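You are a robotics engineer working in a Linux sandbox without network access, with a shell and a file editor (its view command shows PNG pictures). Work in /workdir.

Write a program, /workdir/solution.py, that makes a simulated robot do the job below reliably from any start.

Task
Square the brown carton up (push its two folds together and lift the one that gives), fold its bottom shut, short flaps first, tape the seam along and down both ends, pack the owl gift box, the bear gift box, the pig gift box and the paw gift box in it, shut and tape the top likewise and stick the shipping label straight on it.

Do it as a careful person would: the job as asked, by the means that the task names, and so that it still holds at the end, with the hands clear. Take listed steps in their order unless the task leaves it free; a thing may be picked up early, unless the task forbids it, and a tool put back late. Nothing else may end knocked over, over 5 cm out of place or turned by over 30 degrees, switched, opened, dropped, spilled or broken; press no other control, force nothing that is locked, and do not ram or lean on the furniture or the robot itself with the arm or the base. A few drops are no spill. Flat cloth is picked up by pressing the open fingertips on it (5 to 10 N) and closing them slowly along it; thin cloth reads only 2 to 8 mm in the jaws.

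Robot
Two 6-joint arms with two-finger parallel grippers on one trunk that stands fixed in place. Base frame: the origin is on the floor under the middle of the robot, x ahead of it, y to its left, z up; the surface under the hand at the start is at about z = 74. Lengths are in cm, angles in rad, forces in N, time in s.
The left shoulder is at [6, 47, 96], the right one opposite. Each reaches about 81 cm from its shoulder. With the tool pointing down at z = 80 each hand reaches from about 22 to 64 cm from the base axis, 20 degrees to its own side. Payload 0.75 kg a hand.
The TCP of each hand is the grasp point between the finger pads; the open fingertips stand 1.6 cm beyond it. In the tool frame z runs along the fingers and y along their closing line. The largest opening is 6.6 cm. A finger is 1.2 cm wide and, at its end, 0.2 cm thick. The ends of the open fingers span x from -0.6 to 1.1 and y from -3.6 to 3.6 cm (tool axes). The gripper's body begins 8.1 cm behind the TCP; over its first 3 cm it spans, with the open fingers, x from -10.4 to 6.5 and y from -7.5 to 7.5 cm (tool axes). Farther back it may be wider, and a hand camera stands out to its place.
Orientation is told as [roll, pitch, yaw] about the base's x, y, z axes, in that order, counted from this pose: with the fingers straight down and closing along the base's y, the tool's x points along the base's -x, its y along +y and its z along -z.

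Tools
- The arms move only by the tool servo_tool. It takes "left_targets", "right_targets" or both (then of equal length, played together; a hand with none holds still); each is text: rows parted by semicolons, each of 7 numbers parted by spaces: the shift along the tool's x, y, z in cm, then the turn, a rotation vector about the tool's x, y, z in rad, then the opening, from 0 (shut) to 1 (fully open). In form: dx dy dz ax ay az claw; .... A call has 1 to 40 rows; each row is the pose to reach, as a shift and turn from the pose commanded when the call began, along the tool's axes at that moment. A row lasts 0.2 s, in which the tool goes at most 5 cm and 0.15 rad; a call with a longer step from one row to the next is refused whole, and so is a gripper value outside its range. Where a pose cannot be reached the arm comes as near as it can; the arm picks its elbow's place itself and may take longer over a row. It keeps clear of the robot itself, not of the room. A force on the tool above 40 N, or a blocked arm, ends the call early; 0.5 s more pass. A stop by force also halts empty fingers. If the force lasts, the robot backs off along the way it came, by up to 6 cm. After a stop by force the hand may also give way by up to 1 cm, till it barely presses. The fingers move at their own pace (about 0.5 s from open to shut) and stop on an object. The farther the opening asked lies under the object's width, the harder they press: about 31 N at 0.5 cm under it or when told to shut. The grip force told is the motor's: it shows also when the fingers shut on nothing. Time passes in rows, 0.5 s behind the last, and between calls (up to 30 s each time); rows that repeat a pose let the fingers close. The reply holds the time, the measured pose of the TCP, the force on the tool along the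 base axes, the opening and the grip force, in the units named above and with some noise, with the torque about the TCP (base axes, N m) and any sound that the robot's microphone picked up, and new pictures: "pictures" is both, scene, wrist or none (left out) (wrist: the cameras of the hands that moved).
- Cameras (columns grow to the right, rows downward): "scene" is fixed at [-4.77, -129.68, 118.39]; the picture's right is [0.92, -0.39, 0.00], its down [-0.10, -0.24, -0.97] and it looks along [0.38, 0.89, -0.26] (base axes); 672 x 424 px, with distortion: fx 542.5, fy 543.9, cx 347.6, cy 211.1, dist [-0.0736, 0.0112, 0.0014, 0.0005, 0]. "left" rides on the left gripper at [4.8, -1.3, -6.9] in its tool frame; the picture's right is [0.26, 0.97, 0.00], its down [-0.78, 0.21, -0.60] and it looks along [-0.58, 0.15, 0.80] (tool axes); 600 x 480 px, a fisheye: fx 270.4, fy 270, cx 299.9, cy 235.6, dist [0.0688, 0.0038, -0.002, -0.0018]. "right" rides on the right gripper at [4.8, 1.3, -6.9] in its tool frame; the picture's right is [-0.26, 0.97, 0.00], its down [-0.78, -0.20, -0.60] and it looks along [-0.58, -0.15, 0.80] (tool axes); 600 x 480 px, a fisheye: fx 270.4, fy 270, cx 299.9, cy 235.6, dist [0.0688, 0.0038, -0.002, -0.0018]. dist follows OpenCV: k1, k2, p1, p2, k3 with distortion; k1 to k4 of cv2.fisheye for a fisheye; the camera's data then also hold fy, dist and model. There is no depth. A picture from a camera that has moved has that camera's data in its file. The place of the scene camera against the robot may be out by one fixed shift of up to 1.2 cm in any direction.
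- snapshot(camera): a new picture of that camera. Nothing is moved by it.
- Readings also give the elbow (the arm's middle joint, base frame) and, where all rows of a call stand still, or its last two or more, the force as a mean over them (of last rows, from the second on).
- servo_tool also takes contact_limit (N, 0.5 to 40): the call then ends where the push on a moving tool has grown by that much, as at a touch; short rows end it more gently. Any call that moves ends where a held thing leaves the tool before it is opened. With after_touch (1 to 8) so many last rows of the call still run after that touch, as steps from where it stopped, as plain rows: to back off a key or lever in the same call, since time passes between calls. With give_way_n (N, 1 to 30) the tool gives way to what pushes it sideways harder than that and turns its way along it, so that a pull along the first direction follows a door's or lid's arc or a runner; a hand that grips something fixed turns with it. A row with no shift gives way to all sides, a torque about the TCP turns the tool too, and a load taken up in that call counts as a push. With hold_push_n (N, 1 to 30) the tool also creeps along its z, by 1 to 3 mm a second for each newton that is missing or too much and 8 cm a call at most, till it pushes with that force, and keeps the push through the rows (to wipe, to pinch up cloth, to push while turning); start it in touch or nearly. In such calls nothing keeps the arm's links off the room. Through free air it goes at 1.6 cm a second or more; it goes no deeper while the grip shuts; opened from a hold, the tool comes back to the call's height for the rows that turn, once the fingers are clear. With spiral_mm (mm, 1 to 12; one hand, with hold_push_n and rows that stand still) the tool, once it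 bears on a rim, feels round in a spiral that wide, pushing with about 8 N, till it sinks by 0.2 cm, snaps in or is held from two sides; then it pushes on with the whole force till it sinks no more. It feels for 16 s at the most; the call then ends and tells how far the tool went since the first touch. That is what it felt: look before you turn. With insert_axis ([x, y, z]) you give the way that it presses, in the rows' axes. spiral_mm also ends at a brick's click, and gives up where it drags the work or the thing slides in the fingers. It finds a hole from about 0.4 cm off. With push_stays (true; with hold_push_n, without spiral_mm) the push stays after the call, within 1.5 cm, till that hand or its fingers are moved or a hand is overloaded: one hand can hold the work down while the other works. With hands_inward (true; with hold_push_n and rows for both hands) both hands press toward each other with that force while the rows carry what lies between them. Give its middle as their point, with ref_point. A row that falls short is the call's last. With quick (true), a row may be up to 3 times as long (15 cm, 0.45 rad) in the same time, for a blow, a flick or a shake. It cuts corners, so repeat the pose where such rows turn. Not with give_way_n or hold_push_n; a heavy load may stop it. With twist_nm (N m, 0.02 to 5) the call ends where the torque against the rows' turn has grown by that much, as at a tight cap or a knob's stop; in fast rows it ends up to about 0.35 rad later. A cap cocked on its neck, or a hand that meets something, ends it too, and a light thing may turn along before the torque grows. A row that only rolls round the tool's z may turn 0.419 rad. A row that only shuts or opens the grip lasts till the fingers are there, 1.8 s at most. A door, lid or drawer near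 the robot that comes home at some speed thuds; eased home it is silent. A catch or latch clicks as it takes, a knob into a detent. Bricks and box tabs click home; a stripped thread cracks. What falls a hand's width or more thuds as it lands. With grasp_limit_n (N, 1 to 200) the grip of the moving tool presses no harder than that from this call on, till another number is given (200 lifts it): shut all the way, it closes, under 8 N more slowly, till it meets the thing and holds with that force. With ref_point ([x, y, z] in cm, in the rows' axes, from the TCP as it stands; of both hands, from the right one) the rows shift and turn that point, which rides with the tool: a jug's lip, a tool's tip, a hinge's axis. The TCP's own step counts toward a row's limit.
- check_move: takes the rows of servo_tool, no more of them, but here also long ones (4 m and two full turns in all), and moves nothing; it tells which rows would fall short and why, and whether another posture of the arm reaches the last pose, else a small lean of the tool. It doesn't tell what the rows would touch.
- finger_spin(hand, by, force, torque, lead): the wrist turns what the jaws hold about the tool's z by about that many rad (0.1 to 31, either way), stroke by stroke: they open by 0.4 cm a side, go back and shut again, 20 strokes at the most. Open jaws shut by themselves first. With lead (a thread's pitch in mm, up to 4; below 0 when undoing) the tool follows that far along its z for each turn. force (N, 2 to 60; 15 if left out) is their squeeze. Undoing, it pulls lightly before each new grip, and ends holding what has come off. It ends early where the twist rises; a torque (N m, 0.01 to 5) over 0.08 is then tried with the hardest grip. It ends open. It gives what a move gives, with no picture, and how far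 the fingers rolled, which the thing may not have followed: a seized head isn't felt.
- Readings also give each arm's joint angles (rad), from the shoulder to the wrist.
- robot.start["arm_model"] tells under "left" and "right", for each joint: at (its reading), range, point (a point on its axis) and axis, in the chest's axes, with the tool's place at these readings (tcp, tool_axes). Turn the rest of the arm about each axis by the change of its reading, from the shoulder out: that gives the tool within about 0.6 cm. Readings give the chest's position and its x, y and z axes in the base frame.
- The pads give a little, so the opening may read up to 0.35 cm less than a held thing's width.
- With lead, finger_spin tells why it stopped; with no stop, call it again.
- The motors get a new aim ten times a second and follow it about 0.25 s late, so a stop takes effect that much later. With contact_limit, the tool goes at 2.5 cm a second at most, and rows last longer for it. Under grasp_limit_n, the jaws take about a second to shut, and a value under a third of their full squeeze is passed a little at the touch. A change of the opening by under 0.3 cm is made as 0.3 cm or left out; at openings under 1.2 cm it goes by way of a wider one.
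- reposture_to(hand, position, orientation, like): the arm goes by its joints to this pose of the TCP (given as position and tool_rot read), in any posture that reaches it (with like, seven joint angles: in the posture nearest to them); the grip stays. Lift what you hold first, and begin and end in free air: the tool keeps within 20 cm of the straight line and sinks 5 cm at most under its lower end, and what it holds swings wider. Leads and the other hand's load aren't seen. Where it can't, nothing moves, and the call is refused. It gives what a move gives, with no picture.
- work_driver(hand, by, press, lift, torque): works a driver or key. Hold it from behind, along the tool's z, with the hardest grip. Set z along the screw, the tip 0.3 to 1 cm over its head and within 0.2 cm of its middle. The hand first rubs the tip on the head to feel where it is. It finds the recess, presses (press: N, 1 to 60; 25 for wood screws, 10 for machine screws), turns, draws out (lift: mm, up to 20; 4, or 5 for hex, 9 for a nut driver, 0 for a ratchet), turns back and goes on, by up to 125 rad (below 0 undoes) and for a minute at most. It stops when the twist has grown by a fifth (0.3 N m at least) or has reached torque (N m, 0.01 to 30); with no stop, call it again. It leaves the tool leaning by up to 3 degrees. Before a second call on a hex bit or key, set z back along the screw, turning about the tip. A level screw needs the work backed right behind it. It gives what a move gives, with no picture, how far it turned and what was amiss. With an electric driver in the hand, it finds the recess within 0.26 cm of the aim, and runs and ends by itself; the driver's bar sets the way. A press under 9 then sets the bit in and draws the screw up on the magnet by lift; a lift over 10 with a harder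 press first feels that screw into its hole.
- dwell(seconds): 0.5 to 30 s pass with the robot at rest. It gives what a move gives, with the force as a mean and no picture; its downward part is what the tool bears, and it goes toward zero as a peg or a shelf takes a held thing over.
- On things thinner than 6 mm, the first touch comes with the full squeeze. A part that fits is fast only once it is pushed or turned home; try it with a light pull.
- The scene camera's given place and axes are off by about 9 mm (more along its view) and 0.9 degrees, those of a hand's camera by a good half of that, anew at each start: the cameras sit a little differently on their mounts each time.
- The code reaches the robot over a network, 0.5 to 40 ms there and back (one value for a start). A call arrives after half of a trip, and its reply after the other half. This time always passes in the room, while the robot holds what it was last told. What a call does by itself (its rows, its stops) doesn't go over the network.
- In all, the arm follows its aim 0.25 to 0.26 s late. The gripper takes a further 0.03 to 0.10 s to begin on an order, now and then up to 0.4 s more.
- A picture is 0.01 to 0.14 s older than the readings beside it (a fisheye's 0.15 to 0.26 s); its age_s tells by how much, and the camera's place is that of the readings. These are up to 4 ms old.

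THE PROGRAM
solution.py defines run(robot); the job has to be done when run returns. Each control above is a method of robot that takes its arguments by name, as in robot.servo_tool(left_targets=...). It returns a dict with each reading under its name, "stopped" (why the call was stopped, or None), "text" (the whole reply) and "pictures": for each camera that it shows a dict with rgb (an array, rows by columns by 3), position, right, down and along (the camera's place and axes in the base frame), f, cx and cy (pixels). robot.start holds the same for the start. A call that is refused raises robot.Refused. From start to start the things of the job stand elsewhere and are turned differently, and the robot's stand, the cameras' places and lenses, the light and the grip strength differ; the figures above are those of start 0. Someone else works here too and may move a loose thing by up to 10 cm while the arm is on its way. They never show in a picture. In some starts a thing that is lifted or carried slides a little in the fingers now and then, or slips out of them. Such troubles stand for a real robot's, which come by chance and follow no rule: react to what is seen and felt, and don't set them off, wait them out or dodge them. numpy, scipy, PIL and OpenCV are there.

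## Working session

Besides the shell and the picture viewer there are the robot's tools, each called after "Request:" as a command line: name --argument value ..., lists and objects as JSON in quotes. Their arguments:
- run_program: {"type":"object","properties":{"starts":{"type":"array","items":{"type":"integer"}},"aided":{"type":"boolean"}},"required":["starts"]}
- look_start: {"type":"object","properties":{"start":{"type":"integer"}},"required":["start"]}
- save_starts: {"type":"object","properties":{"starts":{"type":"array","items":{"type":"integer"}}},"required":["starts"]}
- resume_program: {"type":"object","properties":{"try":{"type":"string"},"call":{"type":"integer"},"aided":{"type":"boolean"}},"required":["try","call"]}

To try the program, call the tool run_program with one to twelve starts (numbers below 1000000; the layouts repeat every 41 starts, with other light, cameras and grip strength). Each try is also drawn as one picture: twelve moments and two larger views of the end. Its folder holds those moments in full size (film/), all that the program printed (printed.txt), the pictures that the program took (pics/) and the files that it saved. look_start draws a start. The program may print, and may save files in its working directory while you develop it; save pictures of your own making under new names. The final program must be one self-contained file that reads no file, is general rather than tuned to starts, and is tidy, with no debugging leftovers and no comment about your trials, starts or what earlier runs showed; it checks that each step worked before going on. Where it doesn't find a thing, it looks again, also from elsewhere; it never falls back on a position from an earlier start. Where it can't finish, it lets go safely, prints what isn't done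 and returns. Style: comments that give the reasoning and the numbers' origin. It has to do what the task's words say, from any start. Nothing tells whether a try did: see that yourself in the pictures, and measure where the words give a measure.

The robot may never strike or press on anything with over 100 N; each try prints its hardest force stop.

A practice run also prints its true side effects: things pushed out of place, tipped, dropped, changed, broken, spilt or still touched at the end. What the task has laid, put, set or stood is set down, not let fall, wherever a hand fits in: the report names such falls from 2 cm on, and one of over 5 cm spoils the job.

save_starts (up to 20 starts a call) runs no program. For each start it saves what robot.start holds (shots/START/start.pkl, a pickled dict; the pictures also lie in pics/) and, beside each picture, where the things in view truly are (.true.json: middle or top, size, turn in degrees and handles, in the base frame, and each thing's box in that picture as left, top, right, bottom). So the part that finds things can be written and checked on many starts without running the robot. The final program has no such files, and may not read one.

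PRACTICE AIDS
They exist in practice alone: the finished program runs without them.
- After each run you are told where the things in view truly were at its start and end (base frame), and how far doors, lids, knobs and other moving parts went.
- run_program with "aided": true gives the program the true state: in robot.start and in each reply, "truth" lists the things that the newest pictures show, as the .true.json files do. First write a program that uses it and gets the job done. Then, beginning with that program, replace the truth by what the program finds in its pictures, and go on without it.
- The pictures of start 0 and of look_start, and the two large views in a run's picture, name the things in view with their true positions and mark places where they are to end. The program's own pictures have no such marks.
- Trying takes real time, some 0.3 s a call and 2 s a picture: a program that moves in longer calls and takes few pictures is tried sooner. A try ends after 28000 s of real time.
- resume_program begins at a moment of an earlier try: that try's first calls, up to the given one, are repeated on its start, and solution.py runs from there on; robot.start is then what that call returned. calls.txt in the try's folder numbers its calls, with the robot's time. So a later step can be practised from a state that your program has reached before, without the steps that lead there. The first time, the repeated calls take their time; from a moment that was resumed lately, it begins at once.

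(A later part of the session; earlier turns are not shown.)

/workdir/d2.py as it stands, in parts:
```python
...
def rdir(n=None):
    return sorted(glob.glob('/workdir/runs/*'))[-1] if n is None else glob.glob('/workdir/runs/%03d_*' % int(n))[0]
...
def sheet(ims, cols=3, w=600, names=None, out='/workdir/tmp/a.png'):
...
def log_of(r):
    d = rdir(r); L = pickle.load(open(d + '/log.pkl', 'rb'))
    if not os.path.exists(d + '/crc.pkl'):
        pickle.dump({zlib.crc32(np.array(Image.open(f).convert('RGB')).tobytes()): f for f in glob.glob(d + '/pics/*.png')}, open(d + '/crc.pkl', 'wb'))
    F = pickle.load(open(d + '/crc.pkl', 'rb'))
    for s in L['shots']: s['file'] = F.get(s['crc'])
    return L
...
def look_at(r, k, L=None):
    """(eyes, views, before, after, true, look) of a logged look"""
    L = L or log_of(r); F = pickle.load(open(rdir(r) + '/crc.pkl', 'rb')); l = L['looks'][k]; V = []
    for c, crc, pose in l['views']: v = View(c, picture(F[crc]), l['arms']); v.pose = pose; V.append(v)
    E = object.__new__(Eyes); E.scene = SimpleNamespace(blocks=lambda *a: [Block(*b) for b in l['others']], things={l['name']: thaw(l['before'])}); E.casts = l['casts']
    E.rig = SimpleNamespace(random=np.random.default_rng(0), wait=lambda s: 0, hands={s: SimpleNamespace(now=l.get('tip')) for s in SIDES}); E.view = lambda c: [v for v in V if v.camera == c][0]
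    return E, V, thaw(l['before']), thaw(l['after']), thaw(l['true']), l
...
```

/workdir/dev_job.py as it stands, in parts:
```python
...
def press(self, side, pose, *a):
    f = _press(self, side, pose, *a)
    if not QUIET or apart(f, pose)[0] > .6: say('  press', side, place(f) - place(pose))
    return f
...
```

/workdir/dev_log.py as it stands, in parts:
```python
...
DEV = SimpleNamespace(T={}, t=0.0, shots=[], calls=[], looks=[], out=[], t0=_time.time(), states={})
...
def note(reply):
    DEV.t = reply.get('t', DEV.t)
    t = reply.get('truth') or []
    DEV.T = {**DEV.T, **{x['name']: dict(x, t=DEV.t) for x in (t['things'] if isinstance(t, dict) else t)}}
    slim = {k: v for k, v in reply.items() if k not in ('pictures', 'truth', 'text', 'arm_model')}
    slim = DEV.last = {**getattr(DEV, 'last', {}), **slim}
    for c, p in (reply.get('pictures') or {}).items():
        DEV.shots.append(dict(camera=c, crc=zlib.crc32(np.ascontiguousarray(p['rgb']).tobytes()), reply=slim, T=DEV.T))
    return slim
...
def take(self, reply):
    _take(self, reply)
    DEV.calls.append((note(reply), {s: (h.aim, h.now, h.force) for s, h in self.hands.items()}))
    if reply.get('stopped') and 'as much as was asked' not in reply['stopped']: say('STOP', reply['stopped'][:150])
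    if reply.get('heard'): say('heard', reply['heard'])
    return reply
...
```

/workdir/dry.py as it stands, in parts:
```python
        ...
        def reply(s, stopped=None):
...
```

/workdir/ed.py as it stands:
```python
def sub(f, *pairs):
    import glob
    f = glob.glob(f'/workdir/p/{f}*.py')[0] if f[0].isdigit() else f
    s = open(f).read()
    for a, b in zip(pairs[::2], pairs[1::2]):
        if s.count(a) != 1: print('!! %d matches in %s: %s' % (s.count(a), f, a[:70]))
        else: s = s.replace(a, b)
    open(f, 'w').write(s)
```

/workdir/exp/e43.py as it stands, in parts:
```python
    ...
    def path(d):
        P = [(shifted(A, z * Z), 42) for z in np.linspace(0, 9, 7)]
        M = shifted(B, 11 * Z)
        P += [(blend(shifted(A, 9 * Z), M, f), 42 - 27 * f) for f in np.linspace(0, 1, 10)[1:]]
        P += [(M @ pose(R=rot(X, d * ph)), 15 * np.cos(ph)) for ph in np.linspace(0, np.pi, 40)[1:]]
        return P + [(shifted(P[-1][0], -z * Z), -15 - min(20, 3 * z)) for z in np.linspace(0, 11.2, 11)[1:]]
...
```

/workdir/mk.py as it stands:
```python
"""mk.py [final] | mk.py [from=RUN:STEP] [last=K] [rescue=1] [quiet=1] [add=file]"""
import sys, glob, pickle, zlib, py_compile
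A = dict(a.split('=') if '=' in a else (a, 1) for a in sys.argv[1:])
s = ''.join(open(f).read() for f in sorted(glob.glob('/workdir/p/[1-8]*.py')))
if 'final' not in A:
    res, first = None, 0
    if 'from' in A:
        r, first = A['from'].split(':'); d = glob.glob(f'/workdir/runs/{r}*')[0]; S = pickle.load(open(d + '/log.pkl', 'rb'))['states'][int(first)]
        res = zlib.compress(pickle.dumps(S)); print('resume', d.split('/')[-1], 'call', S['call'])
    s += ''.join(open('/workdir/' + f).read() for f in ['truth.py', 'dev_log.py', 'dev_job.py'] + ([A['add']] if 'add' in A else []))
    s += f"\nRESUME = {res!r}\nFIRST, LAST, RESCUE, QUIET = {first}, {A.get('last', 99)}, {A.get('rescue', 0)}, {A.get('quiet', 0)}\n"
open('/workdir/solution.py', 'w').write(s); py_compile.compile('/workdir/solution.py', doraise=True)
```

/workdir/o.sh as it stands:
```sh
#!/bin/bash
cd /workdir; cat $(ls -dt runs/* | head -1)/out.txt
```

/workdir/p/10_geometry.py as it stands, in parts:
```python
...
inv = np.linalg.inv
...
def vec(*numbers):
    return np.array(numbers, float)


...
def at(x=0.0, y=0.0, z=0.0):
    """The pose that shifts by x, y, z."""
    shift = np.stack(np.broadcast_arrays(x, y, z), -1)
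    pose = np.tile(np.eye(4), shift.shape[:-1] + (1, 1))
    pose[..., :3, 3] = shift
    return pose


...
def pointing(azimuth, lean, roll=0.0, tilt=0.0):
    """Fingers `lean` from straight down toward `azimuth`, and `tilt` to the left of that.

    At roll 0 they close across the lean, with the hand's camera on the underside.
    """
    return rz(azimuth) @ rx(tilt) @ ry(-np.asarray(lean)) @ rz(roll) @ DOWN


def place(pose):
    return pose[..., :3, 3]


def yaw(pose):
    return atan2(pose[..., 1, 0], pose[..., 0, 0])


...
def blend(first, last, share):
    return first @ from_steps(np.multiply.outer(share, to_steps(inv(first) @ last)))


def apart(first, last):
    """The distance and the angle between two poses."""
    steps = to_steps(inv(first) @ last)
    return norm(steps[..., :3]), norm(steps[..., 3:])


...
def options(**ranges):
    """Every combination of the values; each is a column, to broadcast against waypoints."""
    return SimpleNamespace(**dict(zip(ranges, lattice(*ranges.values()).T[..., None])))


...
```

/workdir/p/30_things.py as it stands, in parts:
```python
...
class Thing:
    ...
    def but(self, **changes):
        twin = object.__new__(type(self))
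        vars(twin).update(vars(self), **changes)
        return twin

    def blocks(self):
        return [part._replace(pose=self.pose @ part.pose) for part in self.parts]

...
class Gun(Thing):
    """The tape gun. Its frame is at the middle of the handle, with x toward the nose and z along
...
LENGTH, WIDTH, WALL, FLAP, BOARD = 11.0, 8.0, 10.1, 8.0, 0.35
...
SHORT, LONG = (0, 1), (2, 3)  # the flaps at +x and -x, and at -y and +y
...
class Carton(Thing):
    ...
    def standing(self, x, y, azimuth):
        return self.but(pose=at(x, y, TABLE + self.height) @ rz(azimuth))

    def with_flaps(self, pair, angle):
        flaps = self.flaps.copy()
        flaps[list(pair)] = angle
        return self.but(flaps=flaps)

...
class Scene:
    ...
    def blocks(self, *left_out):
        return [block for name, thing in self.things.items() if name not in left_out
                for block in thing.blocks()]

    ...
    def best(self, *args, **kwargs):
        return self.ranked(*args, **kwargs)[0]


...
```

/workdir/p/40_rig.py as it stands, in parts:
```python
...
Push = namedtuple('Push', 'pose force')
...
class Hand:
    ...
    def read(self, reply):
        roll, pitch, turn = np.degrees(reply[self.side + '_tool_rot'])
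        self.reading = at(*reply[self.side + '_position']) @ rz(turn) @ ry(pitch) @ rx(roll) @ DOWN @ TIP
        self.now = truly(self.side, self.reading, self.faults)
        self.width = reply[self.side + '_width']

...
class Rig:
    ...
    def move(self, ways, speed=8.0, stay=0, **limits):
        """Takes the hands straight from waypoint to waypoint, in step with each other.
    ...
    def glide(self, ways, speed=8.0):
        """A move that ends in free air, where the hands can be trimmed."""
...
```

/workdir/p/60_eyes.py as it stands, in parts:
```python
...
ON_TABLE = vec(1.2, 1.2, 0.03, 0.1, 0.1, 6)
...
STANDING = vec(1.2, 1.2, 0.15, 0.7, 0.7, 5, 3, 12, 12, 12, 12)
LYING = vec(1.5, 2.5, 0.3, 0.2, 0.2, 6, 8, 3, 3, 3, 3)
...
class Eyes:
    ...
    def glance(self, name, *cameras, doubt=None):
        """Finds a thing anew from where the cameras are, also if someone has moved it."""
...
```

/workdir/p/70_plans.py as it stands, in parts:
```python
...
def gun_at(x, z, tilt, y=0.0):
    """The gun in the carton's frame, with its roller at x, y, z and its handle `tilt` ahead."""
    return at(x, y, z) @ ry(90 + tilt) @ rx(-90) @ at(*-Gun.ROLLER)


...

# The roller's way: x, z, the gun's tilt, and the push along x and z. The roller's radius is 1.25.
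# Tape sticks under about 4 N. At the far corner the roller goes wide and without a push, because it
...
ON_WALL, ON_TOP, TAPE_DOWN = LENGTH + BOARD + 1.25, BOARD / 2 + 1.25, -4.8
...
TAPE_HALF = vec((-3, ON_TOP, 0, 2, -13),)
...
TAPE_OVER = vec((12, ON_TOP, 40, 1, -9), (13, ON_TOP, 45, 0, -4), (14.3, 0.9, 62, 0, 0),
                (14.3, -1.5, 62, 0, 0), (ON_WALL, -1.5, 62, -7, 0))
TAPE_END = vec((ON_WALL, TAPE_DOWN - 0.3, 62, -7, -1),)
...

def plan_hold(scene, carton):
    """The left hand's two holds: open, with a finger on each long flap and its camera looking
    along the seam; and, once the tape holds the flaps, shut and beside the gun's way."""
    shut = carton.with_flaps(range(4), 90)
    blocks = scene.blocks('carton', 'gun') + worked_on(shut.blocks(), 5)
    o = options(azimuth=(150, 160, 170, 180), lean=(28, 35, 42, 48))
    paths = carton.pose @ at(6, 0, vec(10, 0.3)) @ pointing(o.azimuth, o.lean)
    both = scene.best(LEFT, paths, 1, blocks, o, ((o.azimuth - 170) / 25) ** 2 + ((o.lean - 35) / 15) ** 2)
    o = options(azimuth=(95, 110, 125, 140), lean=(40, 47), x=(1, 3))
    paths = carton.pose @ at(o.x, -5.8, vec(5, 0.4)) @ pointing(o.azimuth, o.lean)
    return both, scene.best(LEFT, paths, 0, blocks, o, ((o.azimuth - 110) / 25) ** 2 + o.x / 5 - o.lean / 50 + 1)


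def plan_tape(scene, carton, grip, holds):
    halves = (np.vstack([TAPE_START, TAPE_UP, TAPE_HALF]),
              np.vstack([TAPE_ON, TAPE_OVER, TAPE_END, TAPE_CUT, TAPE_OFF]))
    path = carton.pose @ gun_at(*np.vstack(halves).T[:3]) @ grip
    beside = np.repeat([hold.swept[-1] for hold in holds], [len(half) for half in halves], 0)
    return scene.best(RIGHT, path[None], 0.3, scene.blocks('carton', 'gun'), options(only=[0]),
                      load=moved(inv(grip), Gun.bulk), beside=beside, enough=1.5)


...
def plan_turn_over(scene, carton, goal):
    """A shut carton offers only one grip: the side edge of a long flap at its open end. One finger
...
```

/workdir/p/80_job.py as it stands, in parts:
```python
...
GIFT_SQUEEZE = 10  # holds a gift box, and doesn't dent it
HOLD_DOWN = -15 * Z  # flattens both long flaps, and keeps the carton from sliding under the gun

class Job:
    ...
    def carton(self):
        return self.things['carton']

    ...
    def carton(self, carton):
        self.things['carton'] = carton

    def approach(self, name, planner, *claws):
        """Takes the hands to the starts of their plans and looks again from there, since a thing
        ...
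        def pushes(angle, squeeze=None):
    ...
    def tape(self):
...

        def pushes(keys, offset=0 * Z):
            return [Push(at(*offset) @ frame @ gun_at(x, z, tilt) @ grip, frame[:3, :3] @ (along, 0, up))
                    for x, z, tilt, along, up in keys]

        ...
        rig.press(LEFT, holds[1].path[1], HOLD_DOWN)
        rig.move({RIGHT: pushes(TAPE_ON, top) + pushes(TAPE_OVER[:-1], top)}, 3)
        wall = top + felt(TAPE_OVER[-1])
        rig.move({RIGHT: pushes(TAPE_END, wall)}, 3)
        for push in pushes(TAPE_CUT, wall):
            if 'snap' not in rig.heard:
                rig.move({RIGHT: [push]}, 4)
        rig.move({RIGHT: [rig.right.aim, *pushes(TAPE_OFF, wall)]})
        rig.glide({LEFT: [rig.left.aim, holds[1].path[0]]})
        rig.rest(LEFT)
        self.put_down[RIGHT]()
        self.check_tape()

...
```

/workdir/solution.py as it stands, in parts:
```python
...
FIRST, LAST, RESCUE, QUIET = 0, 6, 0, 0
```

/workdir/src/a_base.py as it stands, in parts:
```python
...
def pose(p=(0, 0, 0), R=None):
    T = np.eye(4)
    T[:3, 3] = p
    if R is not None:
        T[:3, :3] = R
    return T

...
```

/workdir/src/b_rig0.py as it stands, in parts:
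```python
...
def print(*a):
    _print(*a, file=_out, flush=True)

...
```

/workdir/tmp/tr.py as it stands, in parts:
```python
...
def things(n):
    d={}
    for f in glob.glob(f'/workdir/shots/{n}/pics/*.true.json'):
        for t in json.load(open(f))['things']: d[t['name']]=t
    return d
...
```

Request:
resume_program --try "068_start0" --call 237 --aided true

```text
start 0: the program ran to its end; ended at 560 s after 36 calls; force stops 0; side effects: ct fence tipped; ct fence was pushed out of place; pk carton back bottom is still touched; pk carton front bottom is still touched; pk gun is still touched; picture: runs/069_start0/film.png
truly, at the start (base frame, cm): owl gift box middle [43.1, 8.4, 76.1], turned -102.0 degrees; brown carton inside top [37.0, -23.0, 82.3], turned -90.0 degrees; bear gift box middle [34.1, 15.7, 75.6], turned -117.0 degrees; pig gift box middle [29.8, 4.2, 75.7], turned 160.0 degrees; paw gift box middle [34.9, -8.5, 75.4], turned 88.0 degrees; shipping label middle [53.5, 1.5, 81.5], turned -90.0 degrees; brown carton back wall middle [41.5, -39.0, 75.1], turned to 178.0 degrees (shut 90.0, open 0.0); brown carton right wall middle [41.5, -42.0, 74.5], turned to 2.0 degrees (shut 90.0, open 0.0); brown carton back bottom flap middle [32.4, -39.0, 75.1], turned to 0.0 degrees (shut 90.0, open 0.0); brown carton back top flap middle [50.6, -39.0, 75.1], turned to 0.0 degrees (shut 90.0, open 0.0); brown carton right bottom flap middle [32.8, -42.0, 74.5], turned to -0.0 degrees (shut 90.0, open 0.0); brown carton right top flap middle [50.2, -42.0, 74.5], turned to -0.0 degrees (shut 90.0, open 0.0); brown carton front bottom flap middle [32.4, -23.0, 74.2], turned to 0.0 degrees (shut 90.0, open 0.0); brown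 carton left wall middle [41.5, -20.0, 74.8], turned to 2.0 degrees (shut 90.0, open 0.0); brown carton front top flap middle [50.6, -23.0, 74.2], turned to 0.0 degrees (shut 90.0, open 0.0); brown carton left bottom flap middle [32.8, -20.0, 74.8], turned to 0.0 degrees (shut 90.0, open 0.0)
truly, at the end (base frame, cm): brown carton middle [40.9, -3.7, 87.2], turned 142.0 degrees; owl gift box middle [52.4, 22.3, 76.1], turned -100.0 degrees; brown carton inside top [35.9, -10.1, 91.6], turned 142.0 degrees; bear gift box middle [41.9, 32.1, 75.6], turned -120.0 degrees; pig gift box middle [55.7, 36.2, 75.7], turned 150.0 degrees; paw gift box middle [48.5, 42.1, 76.1], turned 130.0 degrees; shipping label middle [53.5, 1.5, 81.5], turned -90.0 degrees; brown carton right bottom flap middle [30.2, -5.7, 91.6], turned to 92.9 degrees (shut 90.0, open 0.0); red tape gun middle [49.3, -21.9, 102.4], turned 148.0 degrees; brown carton back bottom flap middle [33.2, -13.2, 92.2], turned to 90.5 degrees (shut 90.0, open 0.0); brown carton right wall middle [27.0, -3.1, 87.1], turned to 89.2 degrees (shut 90.0, open 0.0); brown carton front bottom flap middle [38.4, -6.9, 92.2], turned to 90.4 degrees (shut 90.0, open 0.0); brown carton back wall middle [30.6, -16.4, 87.2], turned to 90.8 degrees (shut 90.0, open 0.0); brown carton left bottom flap middle [41.4, -14.4, 91.7], turned to 92.3 degrees (shut 90.0, open 0.0); brown carton right top flap middle [27.0, -3.1, 78.4], turned to -0.0 degrees (shut 90.0, open 0.0); brown carton back top flap middle [30.7, -16.4, 78.0], turned to -0.0 degrees (shut 90.0, open 0.0)
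truly, parts that move: brown carton back wall turns from 90 (shut) to 0 (open) degrees: 178 at the start, 89.8 to 178 on the way, 90.8 at the end; brown carton right wall turns from 90 (shut) to 0 (open) degrees: 2 at the start, 2 to 90.2 on the way, 89.2 at the end; brown carton back bottom flap turns from 90 (shut) to 0 (open) degrees: 0 at the start, -1.5 to 90.5 on the way, 90.5 at the end; brown carton back top flap turns from 90 (shut) to 0 (open) degrees: 0 at the start, -0.7 to 2.7 on the way, -0 at the end; brown carton right bottom flap turns from 90 (shut) to 0 (open) degrees: -0 at the start, -0 to 147.4 on the way, 92.9 at the end; brown carton right top flap turns from 90 (shut) to 0 (open) degrees: -0 at the start, -0 to -0 on the way, -0 at the end; brown carton front bottom flap turns from 90 (shut) to 0 (open) degrees: 0 at the start, -1.5 to 90.4 on the way, 90.4 at the end; brown carton left wall turns from 90 (shut) to 0 (open) degrees: 2 at the start, 2 to 90.2 on the way, 89.1 at the end
```

```bash
cd /workdir && ./o.sh
```

```text
  497 == 7 tape the bottom call 237
  507 #0 see gun rs 1.20 err [ 0.2 -0.1 -0.   0.8]
  515 #1 see gun rs 1.25 err [ 0.2 -0.2 -0.   1. ]
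  520   width 2.17 miss [ 0.1  0.  -0. ]
  530 #2 see carton ls 1.04 err [-0.4 -0.2  0.3 -0.1] [ 1 -3  2  0  1] true [ 35.6 -10.3  92.1 141.7] [-1 89 92 53 53]
  536   press left [0.  0.  0.1]
  537 #3 see carton ls 0.93 err [-0.3 -0.2  0.2 -0.1] [ 0 -1 -5  0  0] true [ 35.8 -10.1  92.1 141.9] [-1 90 92 90 90]
  539 #4 grip gun 1.00 [-0.   0.   0.   0.2 -2.  -0.3] roller err [ 0.1  0.2 14.4]
  547 #5 grip gun 1.07 [ 0.1 -0.  -0.  -0.5  0.3 -0.1] roller err [-0.3 -0.4 -0.3]
  550 heard rip
  551   press right [-0.1  0.1 -0. ]
  558 heard rip
  560 heard rip
  560 TROUBLE the right hand met no surface where expected < tape:2049 felt:2043 press:2326 press:752
  560 real 241 s, 24 calls, 13 pictures
```

```bash
cd /workdir && export OMP_NUM_THREADS=1 OPENBLAS_NUM_THREADS=1; cat >> d2.py <<'E'
def trace(r, t0, t1, side=RIGHT, F=np.eye(4), P=np.eye(4)):
    for rep, h in log_of(r)['calls']:
        if t0 <= rep['t'] <= t1:
            a, n, f = h[side]; R = F[:3, :3].T
            print(rep['t'], 'aim', place(inv(F) @ a @ P).round(1), 'miss', (R @ place((n - a) @ P)).round(1), '%.0f°' % apart(a, n)[1], 'F', (R @ f).round(), 'felt', -(R @ rep[side + '_wrist_force']).round(), rep.get('heard') or '')
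def film(r, t):
    return min(glob.glob(rdir(r) + '/film/*'), key=lambda f: abs(float(f.split('_')[-1][:-5]) - t))
E
cat > tmp/t.py <<'E'
exec(open('/workdir/d2.py').read())
E,V,b,a,t,l=look_at(69,5); K=look_at(69,3)[4].pose; P=inv(l['tip'])@t.pose@at(*Gun.ROLLER)
trace(69,547,561,RIGHT,K,P)
sheet([film(69,560)],1,600)
E
python3 tmp/t.py
```

```text
548.6 aim [-13.9  -0.1  -4.3] miss [-0.1  0.2 -0.7] 1° F [0. 0. 0.] felt [4. 3. 5.] 
550.2 aim [-12.4  -0.1  -4.3] miss [ 0.2  0.5 -0.4] 1° F [ 5. -0. -0.] felt [8. 3. 5.] rip
550.9 aim [-12.2  -0.1  -4.3] miss [ 0.1  0.6 -0.3] 1° F [ 5. -0. -0.] felt [11.  3.  4.] rip
558.0 aim [-8.5 -0.1  1.9] miss [-2.7  1.9 -3. ] 6° F [  1.  -0. -12.] felt [7. 4. 3.] rip
559.0 aim [-8.7 -0.1  1.9] miss [-2.4  2.1 -3.1] 6° F [  1.  -0. -12.] felt [4. 1. 4.] rip
559.9 aim [-8.3 -0.1 -0.7] miss [-2.7  2.1 -2.7] 6° F [  1.  -0. -12.] felt [8. 5. 2.] rip
```

View /workdir/tmp/a.png

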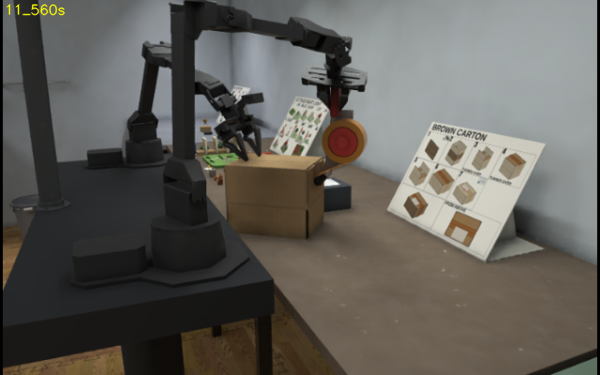

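```bash
cd /workdir; ls -t *.py | head -30 | tr '\n' ' '; grep -l "62" e*.py | tr '\n' ' '
```

```text
d2.py solution.py dev_job.py dev_log.py truth.py dry_more.py dry.py mk.py ed.py dev.py 
```

```bash
cd /workdir && export OMP_NUM_THREADS=1 OPENBLAS_NUM_THREADS=1; python3 - <<'E'
from ed import sub
sub('70', """TAPE_UP = vec((-ON_WALL, 0.2, -40, 5.5, 1), (-12.2, 1.1, -35, 4, -3), (-11.3, ON_TOP, -25, 1.5, -7),
              (-9, ON_TOP, -10, 1.5, -12))""", """TAPE_UP = vec((-ON_WALL, -3, -40, 5.5, 4), (-ON_WALL, 0.2, -40, 5.5, 5), (-12.3, 1.4, -35, 3, 5),
              (-11.5, 1.9, -28, 3, 3), (-10.3, ON_TOP, -20, 3, -3), (-9.8, ON_TOP, -15, 2, -12))""")
E
python3 mk.py from=068:7 last=13
```

```text
resume 068_start0 call 237
```

Request:
resume_program --try "068_start0" --call 237 --aided true

```text
start 0: the program ran to its end; ended at 595 s after 48 calls; force stops 0; side effects: ct fence tipped; ct fence was pushed out of place; pk carton front bottom is still touched; pk gun is still touched; picture: runs/070_start0/film.png
truly, at the start (base frame, cm): owl gift box middle [43.1, 8.4, 76.1], turned -102.0 degrees; brown carton inside top [37.0, -23.0, 82.3], turned -90.0 degrees; bear gift box middle [34.1, 15.7, 75.6], turned -117.0 degrees; pig gift box middle [29.8, 4.2, 75.7], turned 160.0 degrees; paw gift box middle [34.9, -8.5, 75.4], turned 88.0 degrees; shipping label middle [53.5, 1.5, 81.5], turned -90.0 degrees; brown carton back wall middle [41.5, -39.0, 75.1], turned to 178.0 degrees (shut 90.0, open 0.0); brown carton right wall middle [41.5, -42.0, 74.5], turned to 2.0 degrees (shut 90.0, open 0.0); brown carton back bottom flap middle [32.4, -39.0, 75.1], turned to 0.0 degrees (shut 90.0, open 0.0); brown carton back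 top flap middle [50.6, -39.0, 75.1], turned to 0.0 degrees (shut 90.0, open 0.0); brown carton right bottom flap middle [32.8, -42.0, 74.5], turned to -0.0 degrees (shut 90.0, open 0.0); brown carton right top flap middle [50.2, -42.0, 74.5], turned to -0.0 degrees (shut 90.0, open 0.0); brown carton front bottom flap middle [32.4, -23.0, 74.2], turned to 0.0 degrees (shut 90.0, open 0.0); brown carton left wall middle [41.5, -20.0, 74.8], turned to 2.0 degrees (shut 90.0, open 0.0); brown carton front top flap middle [50.6, -23.0, 74.2], turned to 0.0 degrees (shut 90.0, open 0.0); brown carton left bottom flap middle [32.8, -20.0, 74.8], turned to 0.0 degrees (shut 90.0, open 0.0)
truly, at the end (base frame, cm): brown carton middle [42.8, -5.0, 87.1], turned 147.0 degrees; owl gift box middle [52.4, 22.3, 76.1], turned -100.0 degrees; brown carton inside top [38.4, -11.8, 91.6], turned 147.0 degrees; bear gift box middle [41.9, 32.1, 75.6], turned -120.0 degrees; pig gift box middle [55.7, 36.2, 75.7], turned 150.0 degrees; paw gift box middle [48.5, 42.1, 76.1], turned 130.0 degrees; shipping label middle [53.5, 1.5, 81.5], turned -90.0 degrees; brown carton front bottom flap middle [40.6, -8.4, 92.2], turned to 90.5 degrees (shut 90.0, open 0.0); brown carton right bottom flap middle [32.3, -7.9, 91.6], turned to 93.2 degrees (shut 90.0, open 0.0); red tape gun middle [20.8, 1.5, 100.8], turned -41.0 degrees; brown carton back bottom flap middle [36.0, -15.2, 92.2], turned to 90.5 degrees (shut 90.0, open 0.0); brown carton right wall middle [28.9, -5.7, 87.1], turned to 89.1 degrees (shut 90.0, open 0.0); brown carton left bottom flap middle [44.3, -15.6, 91.6], turned to 93.4 degrees (shut 90.0, open 0.0); brown carton front top flap middle [42.8, -5.1, 78.0],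 turned to 1.8 degrees (shut 90.0, open 0.0); brown carton back wall middle [33.7, -18.6, 87.1], turned to 90.9 degrees (shut 90.0, open 0.0); brown carton left wall middle [47.7, -17.9, 87.1], turned to 89.1 degrees (shut 90.0, open 0.0)
truly, parts that move: brown carton back wall turns from 90 (shut) to 0 (open) degrees: 178 at the start, 90.9 to 178 on the way, 90.9 at the end; brown carton right wall turns from 90 (shut) to 0 (open) degrees: 2 at the start, 2 to 89.1 on the way, 89.1 at the end; brown carton back bottom flap turns from 90 (shut) to 0 (open) degrees: 0 at the start, 0 to 90.5 on the way, 90.5 at the end; brown carton back top flap turns from 90 (shut) to 0 (open) degrees: 0 at the start, -0.7 to 2 on the way, -0.7 at the end; brown carton right bottom flap turns from 90 (shut) to 0 (open) degrees: -0 at the start, -0 to 93.7 on the way, 93.2 at the end; brown carton right top flap turns from 90 (shut) to 0 (open) degrees: -0 at the start, -0 to -0 on the way, -0 at the end; brown carton front bottom flap turns from 90 (shut) to 0 (open) degrees: 0 at the start, 0 to 90.5 on the way, 90.5 at the end; brown carton left wall turns from 90 (shut) to 0 (open) degrees: 2 at the start, 2 to 89.1 on the way, 89.1 at the end
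```

```bash
cd /workdir && ./o.sh | tail -n +10
```

```text
  551 heard rip
  552   press right [-0.5  0.4  0. ]
  559 heard rip, rip, rip
  561 heard rip
  562   press right [-0.3  0.2 -1.9]
  567 heard rip, rip, rip
  577   press left [0.  0.  0.1]
  586 heard rip, rip, rip
  592 heard rip, rip
  594 heard rip
  595 TROUBLE the right hand met no surface where expected < tape:2056 felt:2043 press:2326 press:752
  595 real 131 s, 36 calls, 13 pictures
```

```bash
cd /workdir && export OMP_NUM_THREADS=1 OPENBLAS_NUM_THREADS=1; cat > tmp/t.py <<'E'
exec(open('/workdir/d2.py').read())
E,V,b,a,t,l=look_at(70,5); K=look_at(70,3)[4].pose; P=inv(l['tip'])@t.pose@at(*Gun.ROLLER)
trace(70,547,596,RIGHT,K,P)
sheet([np.array(Image.open(film(70,t)).convert('RGB'))[60:300,130:450] for t in (561,568,586,595)],4,400)
E
python3 tmp/t.py
```

```text
548.0 aim [-16.3   0.1  -0.5] miss [ 0.5  0.2 -0.3] 1° F [0. 0. 0.] felt [-4. -2.  5.] 
549.7 aim [-14.4   0.   -4.3] miss [-0.1  0.2 -0.7] 1° F [0. 0. 0.] felt [5. 4. 5.] 
551.3 aim [-12.9   0.   -4.3] miss [ 0.7  0.5 -0.3] 1° F [5. 0. 0.] felt [7. 2. 4.] rip
552.1 aim [-12.2   0.   -4.3] miss [ 0.2  0.7 -0.3] 1° F [5. 0. 0.] felt [9. 4. 5.] rip
559.4 aim [-9.3  0.   1.9] miss [ 0.8  0.4 -0.6] 2° F [  2.   0. -12.] felt [ 3.  2. -6.] rip, rip, rip
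560.3 aim [-10.    0.    1.9] miss [ 1.2  0.5 -0.8] 2° F [  2.   0. -12.] felt [-0. -3. -4.] rip, rip, rip
561.1 aim [-9.8  0.   0.9] miss [ 1.   0.3 -0.5] 3° F [  2.   0. -12.] felt [ 2.  2. -8.] rip
561.8 aim [-9.7  0.   0.3] miss [ 1.4  0.  -0. ] 4° F [  2.   0. -12.] felt [  3.   1. -11.] rip
562.5 aim [-9.7  0.   0. ] miss [ 1.4 -0.1  0.2] 4° F [  2.   0. -12.] felt [  3.   2. -11.] rip
567.2 aim [-2.8  0.   0. ] miss [1.1 0.3 0.8] 3° F [  2.   0. -13.] felt [  3.   1. -17.] rip, rip, rip
570.5 aim [-2.8  0.   0. ] miss [1.1 0.2 0.8] 3° F [  2.   0. -13.] felt [  3.   0. -16.] rip, rip, rip
573.2 aim [-2.8  0.   0. ] miss [1.1 0.2 0.8] 3° F [  2.   0. -13.] felt [  3.   2. -15.] rip, rip, rip
576.2 aim [-2.8  0.   0. ] miss [1.1 0.3 0.7] 3° F [  2.   0. -13.] felt [  3.   1. -15.] rip, rip, rip
576.9 aim [-2.8  0.   0. ] miss [1.1 0.3 0.7] 3° F [  2.   0. -13.] felt [  2.   1. -15.] rip, rip, rip
585.5 aim [14.6  0.1 -3.2] miss [-5.5 -0.5  3. ] 24° F [0. 0. 0.] felt [ 4. -2. -9.] rip, rip, rip
591.8 aim [14.6  0.1 -3.2] miss [-0.3 -0.1 -0.3] 1° F [0. 0. 0.] felt [-1. -1.  3.] rip, rip
593.8 aim [12.5  0.1 -1.4] miss [-1.2  0.5 -0.6] 3° F [-7. -0. -0.] felt [-11.   4.   4.] rip
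594.5 aim [11.3  0.1 -1.4] miss [-1.4  0.9 -0.4] 4° F [-7. -0. -0.] felt [-11.   1.   5.] rip
595.2 aim [ 9.9  0.1 -1.4] miss [-1.5  1.  -0.4] 4° F [-7. -0. -0.] felt [-11.   2.   6.] rip
```

View /workdir/tmp/a.png

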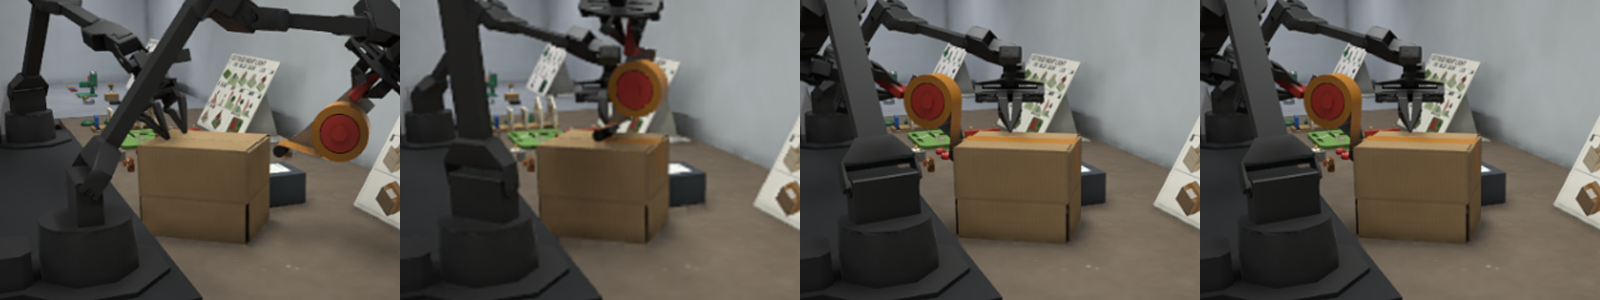

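```bash
cd /workdir && export OMP_NUM_THREADS=1 OPENBLAS_NUM_THREADS=1; python3 - <<'E'
from ed import sub
s=open('p/70_plans.py').read()
a,b=s.index("# The roller's way"),s.index("def plan_hold")
s=s[:a]+'''# The roller's way: x, z, the gun's tilt, and the push along x and z. The roller's radius is 1.25,
# and the gun gives by 0.5 in the fingers. Tape sticks under about 4 N and takes as much to unwind.
# The roller goes wide of both corners, because it would catch in the step between the flaps and
# the wall; the tape is drawn taut over them.
ON_WALL, ON_TOP, TAPE_DOWN = LENGTH + BOARD + 0.75, BOARD / 2 + 0.75, -5.0
TAPE_START = vec((-16, -1, -40, 0, 0), (-ON_WALL - 2, TAPE_DOWN, -40, 0, 0),
                 (-ON_WALL - 0.5, TAPE_DOWN, -40, 1, 0), (-ON_WALL, TAPE_DOWN, -40, 5.5, 0))
TAPE_UP = vec((-ON_WALL, -3, -40, 5.5, 4), (-ON_WALL, 0.2, -40, 5.5, 5), (-12.3, 1.4, -35, 3, 5),
              (-11.7, 1.9, -28, 2, 3), (-10.8, 1.4, -15, 2, -3), (-10.5, ON_TOP, -8, 1, -12),
              (-3, ON_TOP, 0, 2, -13))
TAPE_ON = vec((5, ON_TOP, 15, 2, -13), (10, ON_TOP, 35, 2, -12), (12, ON_TOP, 40, 1, -9),
              (13, 1.4, 45, 0, -4), (14.3, 0.9, 62, 0, 0), (14.3, -1.7, 62, 0, 0),
              (ON_WALL, -1.7, 62, -5.5, 0), (ON_WALL, TAPE_DOWN, 62, -5.5, -1))
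TAPE_CUT = vec(*[(ON_WALL, TAPE_DOWN, tilt, -4, 0) for tilt in (48, 40, 32, 24)])
TAPE_OFF = vec((17, TAPE_DOWN, 35, 0, 0), (16, 8, 10, 0, 0))


'''+s[b:]
s=s.replace("""    halves = (np.vstack([TAPE_START, TAPE_UP, TAPE_HALF]),
              np.vstack([TAPE_ON, TAPE_OVER, TAPE_END, TAPE_CUT, TAPE_OFF]))""","""    halves = np.vstack([TAPE_START, TAPE_UP]), np.vstack([TAPE_ON, TAPE_CUT, TAPE_OFF])""")
open('p/70_plans.py','w').write(s)
s=open('p/80_job.py').read()
a,b=s.index("        def pushes(keys, offset"),s.index("        rig.glide({LEFT: [rig.left.aim, holds[1].path[0]]})")
s=s[:a]+'''        def roll(keys, speed=3):
            """The left hand pushes back, so that the carton doesn't slide."""
            along = np.outer(keys[:, 3], frame[:3, 0])
            rig.move({LEFT: [Push(rig.left.aim, HOLD_DOWN - 0.6 * force) for force in along],
                      RIGHT: list(map(Push, frame @ gun_at(*keys.T[:3]) @ grip, along + keys[:, 4:] * Z))}, speed)

        rig.heard = ''
        roll(TAPE_START, 4)
        roll(TAPE_UP)
        rig.move({LEFT: [rig.left.aim, at(z=5) @ rig.left.aim]})
        rig.left.claw = 0
        rig.move({LEFT: holds[1].path[:1]})
        rig.press(LEFT, holds[1].path[1], HOLD_DOWN)
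        roll(TAPE_ON)
        for key in TAPE_CUT:
            if 'snap' not in rig.heard:
                roll(key[None], 4)
        roll(TAPE_OFF, 8)
'''+s[b:]
s=s.replace("HOLD_DOWN = -15","HOLD_DOWN = -18")
open('p/80_job.py','w').write(s)
s=open('dev_log.py').read()
s=s.replace("if reply.get('heard'): say","if reply.get('heard') and (not QUIET or set(reply['heard'].split(', ')) != {'rip'}): say").replace("{**getattr(DEV, 'last', {}), **slim}","{**getattr(DEV, 'last', {}), 'heard': '', **slim}")
open('dev_log.py','w').write(s)
E
python3 mk.py from=068:7 last=13
```

```text
resume 068_start0 call 237
```

Request:
resume_program --try "068_start0" --call 237 --aided true

```text
start 0: the program ran to its end; ended at 668 s after 74 calls; force stops 0; side effects: ct fence tipped; ct fence was pushed out of place; pk carton back bottom is still touched; pk carton back top is still touched; picture: runs/071_start0/film.png
truly, at the start (base frame, cm): owl gift box middle [43.1, 8.4, 76.1], turned -102.0 degrees; brown carton inside top [37.0, -23.0, 82.3], turned -90.0 degrees; bear gift box middle [34.1, 15.7, 75.6], turned -117.0 degrees; pig gift box middle [29.8, 4.2, 75.7], turned 160.0 degrees; paw gift box middle [34.9, -8.5, 75.4], turned 88.0 degrees; shipping label middle [53.5, 1.5, 81.5], turned -90.0 degrees; brown carton back wall middle [41.5, -39.0, 75.1], turned to 178.0 degrees (shut 90.0, open 0.0); brown carton right wall middle [41.5, -42.0, 74.5], turned to 2.0 degrees (shut 90.0, open 0.0); brown carton back bottom flap middle [32.4, -39.0, 75.1], turned to 0.0 degrees (shut 90.0, open 0.0); brown carton back top flap middle [50.6, -39.0, 75.1], turned to 0.0 degrees (shut 90.0, open 0.0); brown carton right bottom flap middle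 [32.8, -42.0, 74.5], turned to -0.0 degrees (shut 90.0, open 0.0); brown carton right top flap middle [50.2, -42.0, 74.5], turned to -0.0 degrees (shut 90.0, open 0.0); brown carton front bottom flap middle [32.4, -23.0, 74.2], turned to 0.0 degrees (shut 90.0, open 0.0); brown carton left wall middle [41.5, -20.0, 74.8], turned to 2.0 degrees (shut 90.0, open 0.0); brown carton front top flap middle [50.6, -23.0, 74.2], turned to 0.0 degrees (shut 90.0, open 0.0); brown carton left bottom flap middle [32.8, -20.0, 74.8], turned to 0.0 degrees (shut 90.0, open 0.0)
truly, at the end (base frame, cm): brown carton middle [40.7, -3.9, 87.1], turned 142.0 degrees; brown carton inside top [35.6, -10.3, 91.6], turned 142.0 degrees; shipping label middle [53.5, 1.5, 81.5], turned -90.0 degrees; brown carton back bottom flap middle [32.9, -13.4, 92.2], turned to 90.5 degrees (shut 90.0, open 0.0); brown carton back wall middle [30.4, -16.6, 87.1], turned to 90.8 degrees (shut 90.0, open 0.0); brown carton left top flap middle [44.3, -17.2, 78.4], turned to 1.3 degrees (shut 90.0, open 0.0); brown carton front bottom flap middle [38.2, -7.1, 92.2], turned to 90.5 degrees (shut 90.0, open 0.0); brown carton left bottom flap middle [41.2, -14.7, 91.5], turned to 93.9 degrees (shut 90.0, open 0.0); brown carton back top flap middle [30.5, -16.5, 78.0], turned to 1.6 degrees (shut 90.0, open 0.0); brown carton left wall middle [44.3, -17.2, 87.1], turned to 89.2 degrees (shut 90.0, open 0.0); brown carton right top flap middle [26.8, -3.3, 78.4], turned to -0.0 degrees (shut 90.0, open 0.0); brown carton front top flap middle [40.6, -4.0, 78.0], turned to 2.0 degrees (shut 90.0, open 0.0); label feeder middle [56.1, 1.5, 77.7], turned -90.0 degrees; carton leaflet middle [80.4, -32.0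, 87.3], turned -90.0 degrees; red tape gun middle [45.1, -65.8, 76.9], turned 12.0 degrees
truly, parts that move: brown carton back wall turns from 90 (shut) to 0 (open) degrees: 178 at the start, 90.8 to 178 on the way, 90.8 at the end; brown carton right wall turns from 90 (shut) to 0 (open) degrees: 2 at the start, 2 to 89.2 on the way, 89.2 at the end; brown carton back bottom flap turns from 90 (shut) to 0 (open) degrees: 0 at the start, 0 to 90.6 on the way, 90.5 at the end; brown carton back top flap turns from 90 (shut) to 0 (open) degrees: 0 at the start, -0.5 to 2.3 on the way, 1.6 at the end; brown carton right bottom flap turns from 90 (shut) to 0 (open) degrees: -0 at the start, -0 to 95.8 on the way, 94.2 at the end; brown carton right top flap turns from 90 (shut) to 0 (open) degrees: -0 at the start, -0 to -0 on the way, -0 at the end; brown carton front bottom flap turns from 90 (shut) to 0 (open) degrees: 0 at the start, 0 to 90.5 on the way, 90.5 at the end; brown carton left wall turns from 90 (shut) to 0 (open) degrees: 2 at the start, 2 to 89.2 on the way, 89.2 at the end
```

```bash
cd /workdir && ./o.sh | tail -n +10
```

```text
  560 heard rip, rip, rip
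  564 heard rip, rip
  574   press left [0. 0. 0.]
  583 heard rip, rip, rip, rip
  591 heard rip, rip
  601 heard snap
  620 #6 grip gun 1.02 [-0.1 -0.   0.3  0.6  1.4  1. ] roller err [0.1 0.2 8.7]
  632 #7 BAD carton rs 0.89 err [ 0.  -0.3  0.2  0. ] [  0 -29 -16   2   2] true [ 35.8 -10.2  92.1 141.9] [-1 94 94 90 90]
  644 #8 BAD carton ls 0.88 err [-0.3 -0.1  0.2 -0.4] [  0 -20 -30   1  -2] true [ 35.8 -10.2  92.1 141.9] [-1 94 94 90 90]
  644 == 8 turn it over call 300
  656 #9 BAD carton lrs 0.85 err [-0.1 -0.4  0.2  0.3] [  2 -13 -36   2  -1] true [ 35.8 -10.2  92.1 141.9] [-1 94 94 90 90]
  662   press left [0.  0.  0.1]
  668   width 0.00 miss [ 0.8 -1.1  0. ]
  668 TROUBLE the flap is not in the fingers < turn_over:2075 pinch:1943
  668 real 191 s, 53 calls, 22 pictures
```

```bash
cd /workdir && export OMP_NUM_THREADS=1 OPENBLAS_NUM_THREADS=1; cat > tmp/t.py <<'E'
exec(open('/workdir/d2.py').read())
K=look_at(71,9)[4].pose
trace(71,663,669,RIGHT,K)
V=look_at(71,7)[1]+look_at(71,8)[1]
sheet([V[0].rgb,V[2].rgb,np.array(Image.open(film(71,668)).convert('RGB'))[60:316,130:450]],3,500)
E
python3 tmp/t.py
```

```text
664.5 aim [-13.    8.6 -14.4] miss [-0.2  0.1 -0.3] 0° F [0. 0. 0.] felt [-2. -4. -2.] 
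666.8 aim [ -9.    8.6 -14.4] miss [-2.3  0.4 -0. ] 3° F [5. 0. 0.] felt [20.  3.  3.] 
668.3 aim [ -9.    8.6 -14.4] miss [-1.3  0.3  0. ] 2° F [5. 0. 0.] felt [11. -1.  2.] 
```

View /workdir/tmp/a.png

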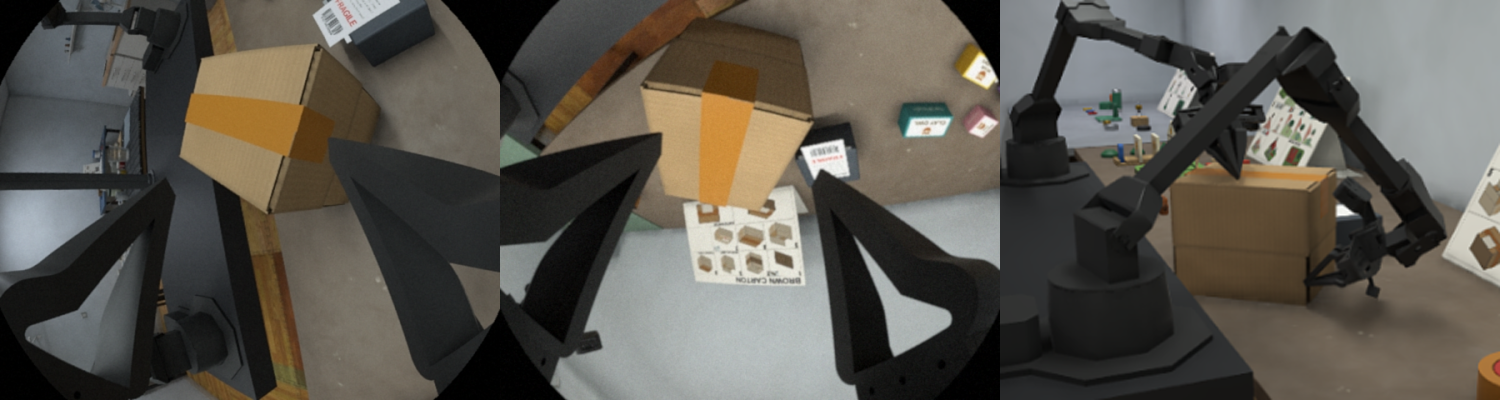

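```bash
cd /workdir && export OMP_NUM_THREADS=1 OPENBLAS_NUM_THREADS=1; python3 - <<'E'
from ed import sub
sub('60', """def around(thing""", '''def expected(thing):
    """The thing as it should be, and how far from that it may be."""
    if not isinstance(thing, Carton):
        return thing, ON_TABLE
    if thing.pose[2, 2] < 0.7:
        return thing, LYING
    thing = thing.standing(*place(thing.pose)[:2], yaw(thing.pose))
    if thing.flaps[list(LONG)].min() > 80:
        return thing.with_flaps(SHORT + LONG, 90), np.r_[STANDING[:7], np.ones(4)]
    return thing, STANDING


def around(thing''', """    def glance(self, name, *cameras, doubt=None):""", "    def glance(self, name, *cameras):", """        thing = self.scene.things[name]
        if doubt is None:
            doubt = STANDING if isinstance(thing, Carton) else ON_TABLE
""", """        thing, doubt = expected(self.scene.things[name])
""", "slope=65, doubt=None):", "slope=65):", "'scene', doubt=doubt):", "'scene'):")
sub('80', "30, 55, LYING)", "30, 55)", """        rig = self.rig
        left, right = self.approach('carton', lambda carton: [
            plan_steady(self.scene, carton), plan_turn_over(self.scene, carton, self.packing)], 0, 0.45)
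        rig.press(LEFT, left.path[1], HOLD_DOWN)
""", '''        """The long flaps that the carton stands on creep inward under the taping, and then lock
        the short ones. They spring straight when it slides along them."""
        rig = self.rig
        nudge, = self.approach('carton', partial(plan_nudge, self.scene), 0.45)
        rig.glide({RIGHT: nudge.path[1:]}, 5)
        self.carton = self.carton.but(pose=self.carton.pose @ at(NUDGE))
        left, right = self.approach('carton', lambda carton: [
            plan_steady(self.scene, carton), plan_turn_over(self.scene, carton, self.packing)], 0, 0.45)
        rig.press(LEFT, left.path[1], -12 * Z)
''', """        nudge = 5 * self.carton.pose[:3, 0]  # what the short flap takes
        rig.move({RIGHT: [blend(*right.path[1:3], 0.45), Push(right.path[2], nudge)]}, 2.5)""", """        inward = 5 * self.carton.pose[:3, 0]  # what the short flap takes
        rig.move({RIGHT: [blend(*right.path[1:3], 0.45), Push(right.path[2], inward)]}, 2.5)""")
sub('70', "def plan_steady(", '''NUDGE = 1.5


def plan_nudge(scene, carton):
    """Low against the middle of one end, to slide the carton along its seam."""
    o = options(lean=(62, 50, 40))
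    paths = (carton.pose @ at(vec(-3, -2, NUDGE, -2, -2) - LENGTH - BOARD, 0, vec(14, 6, 6, 6, 14) - carton.height)
             @ pointing(0, o.lean))
    return scene.best(RIGHT, paths, 0.45, scene.blocks('carton'), o, (62 - o.lean) / 20)


def plan_steady(''')
E
python3 mk.py from=071:8 last=13
```

```text
resume 071_start0 call 300
```

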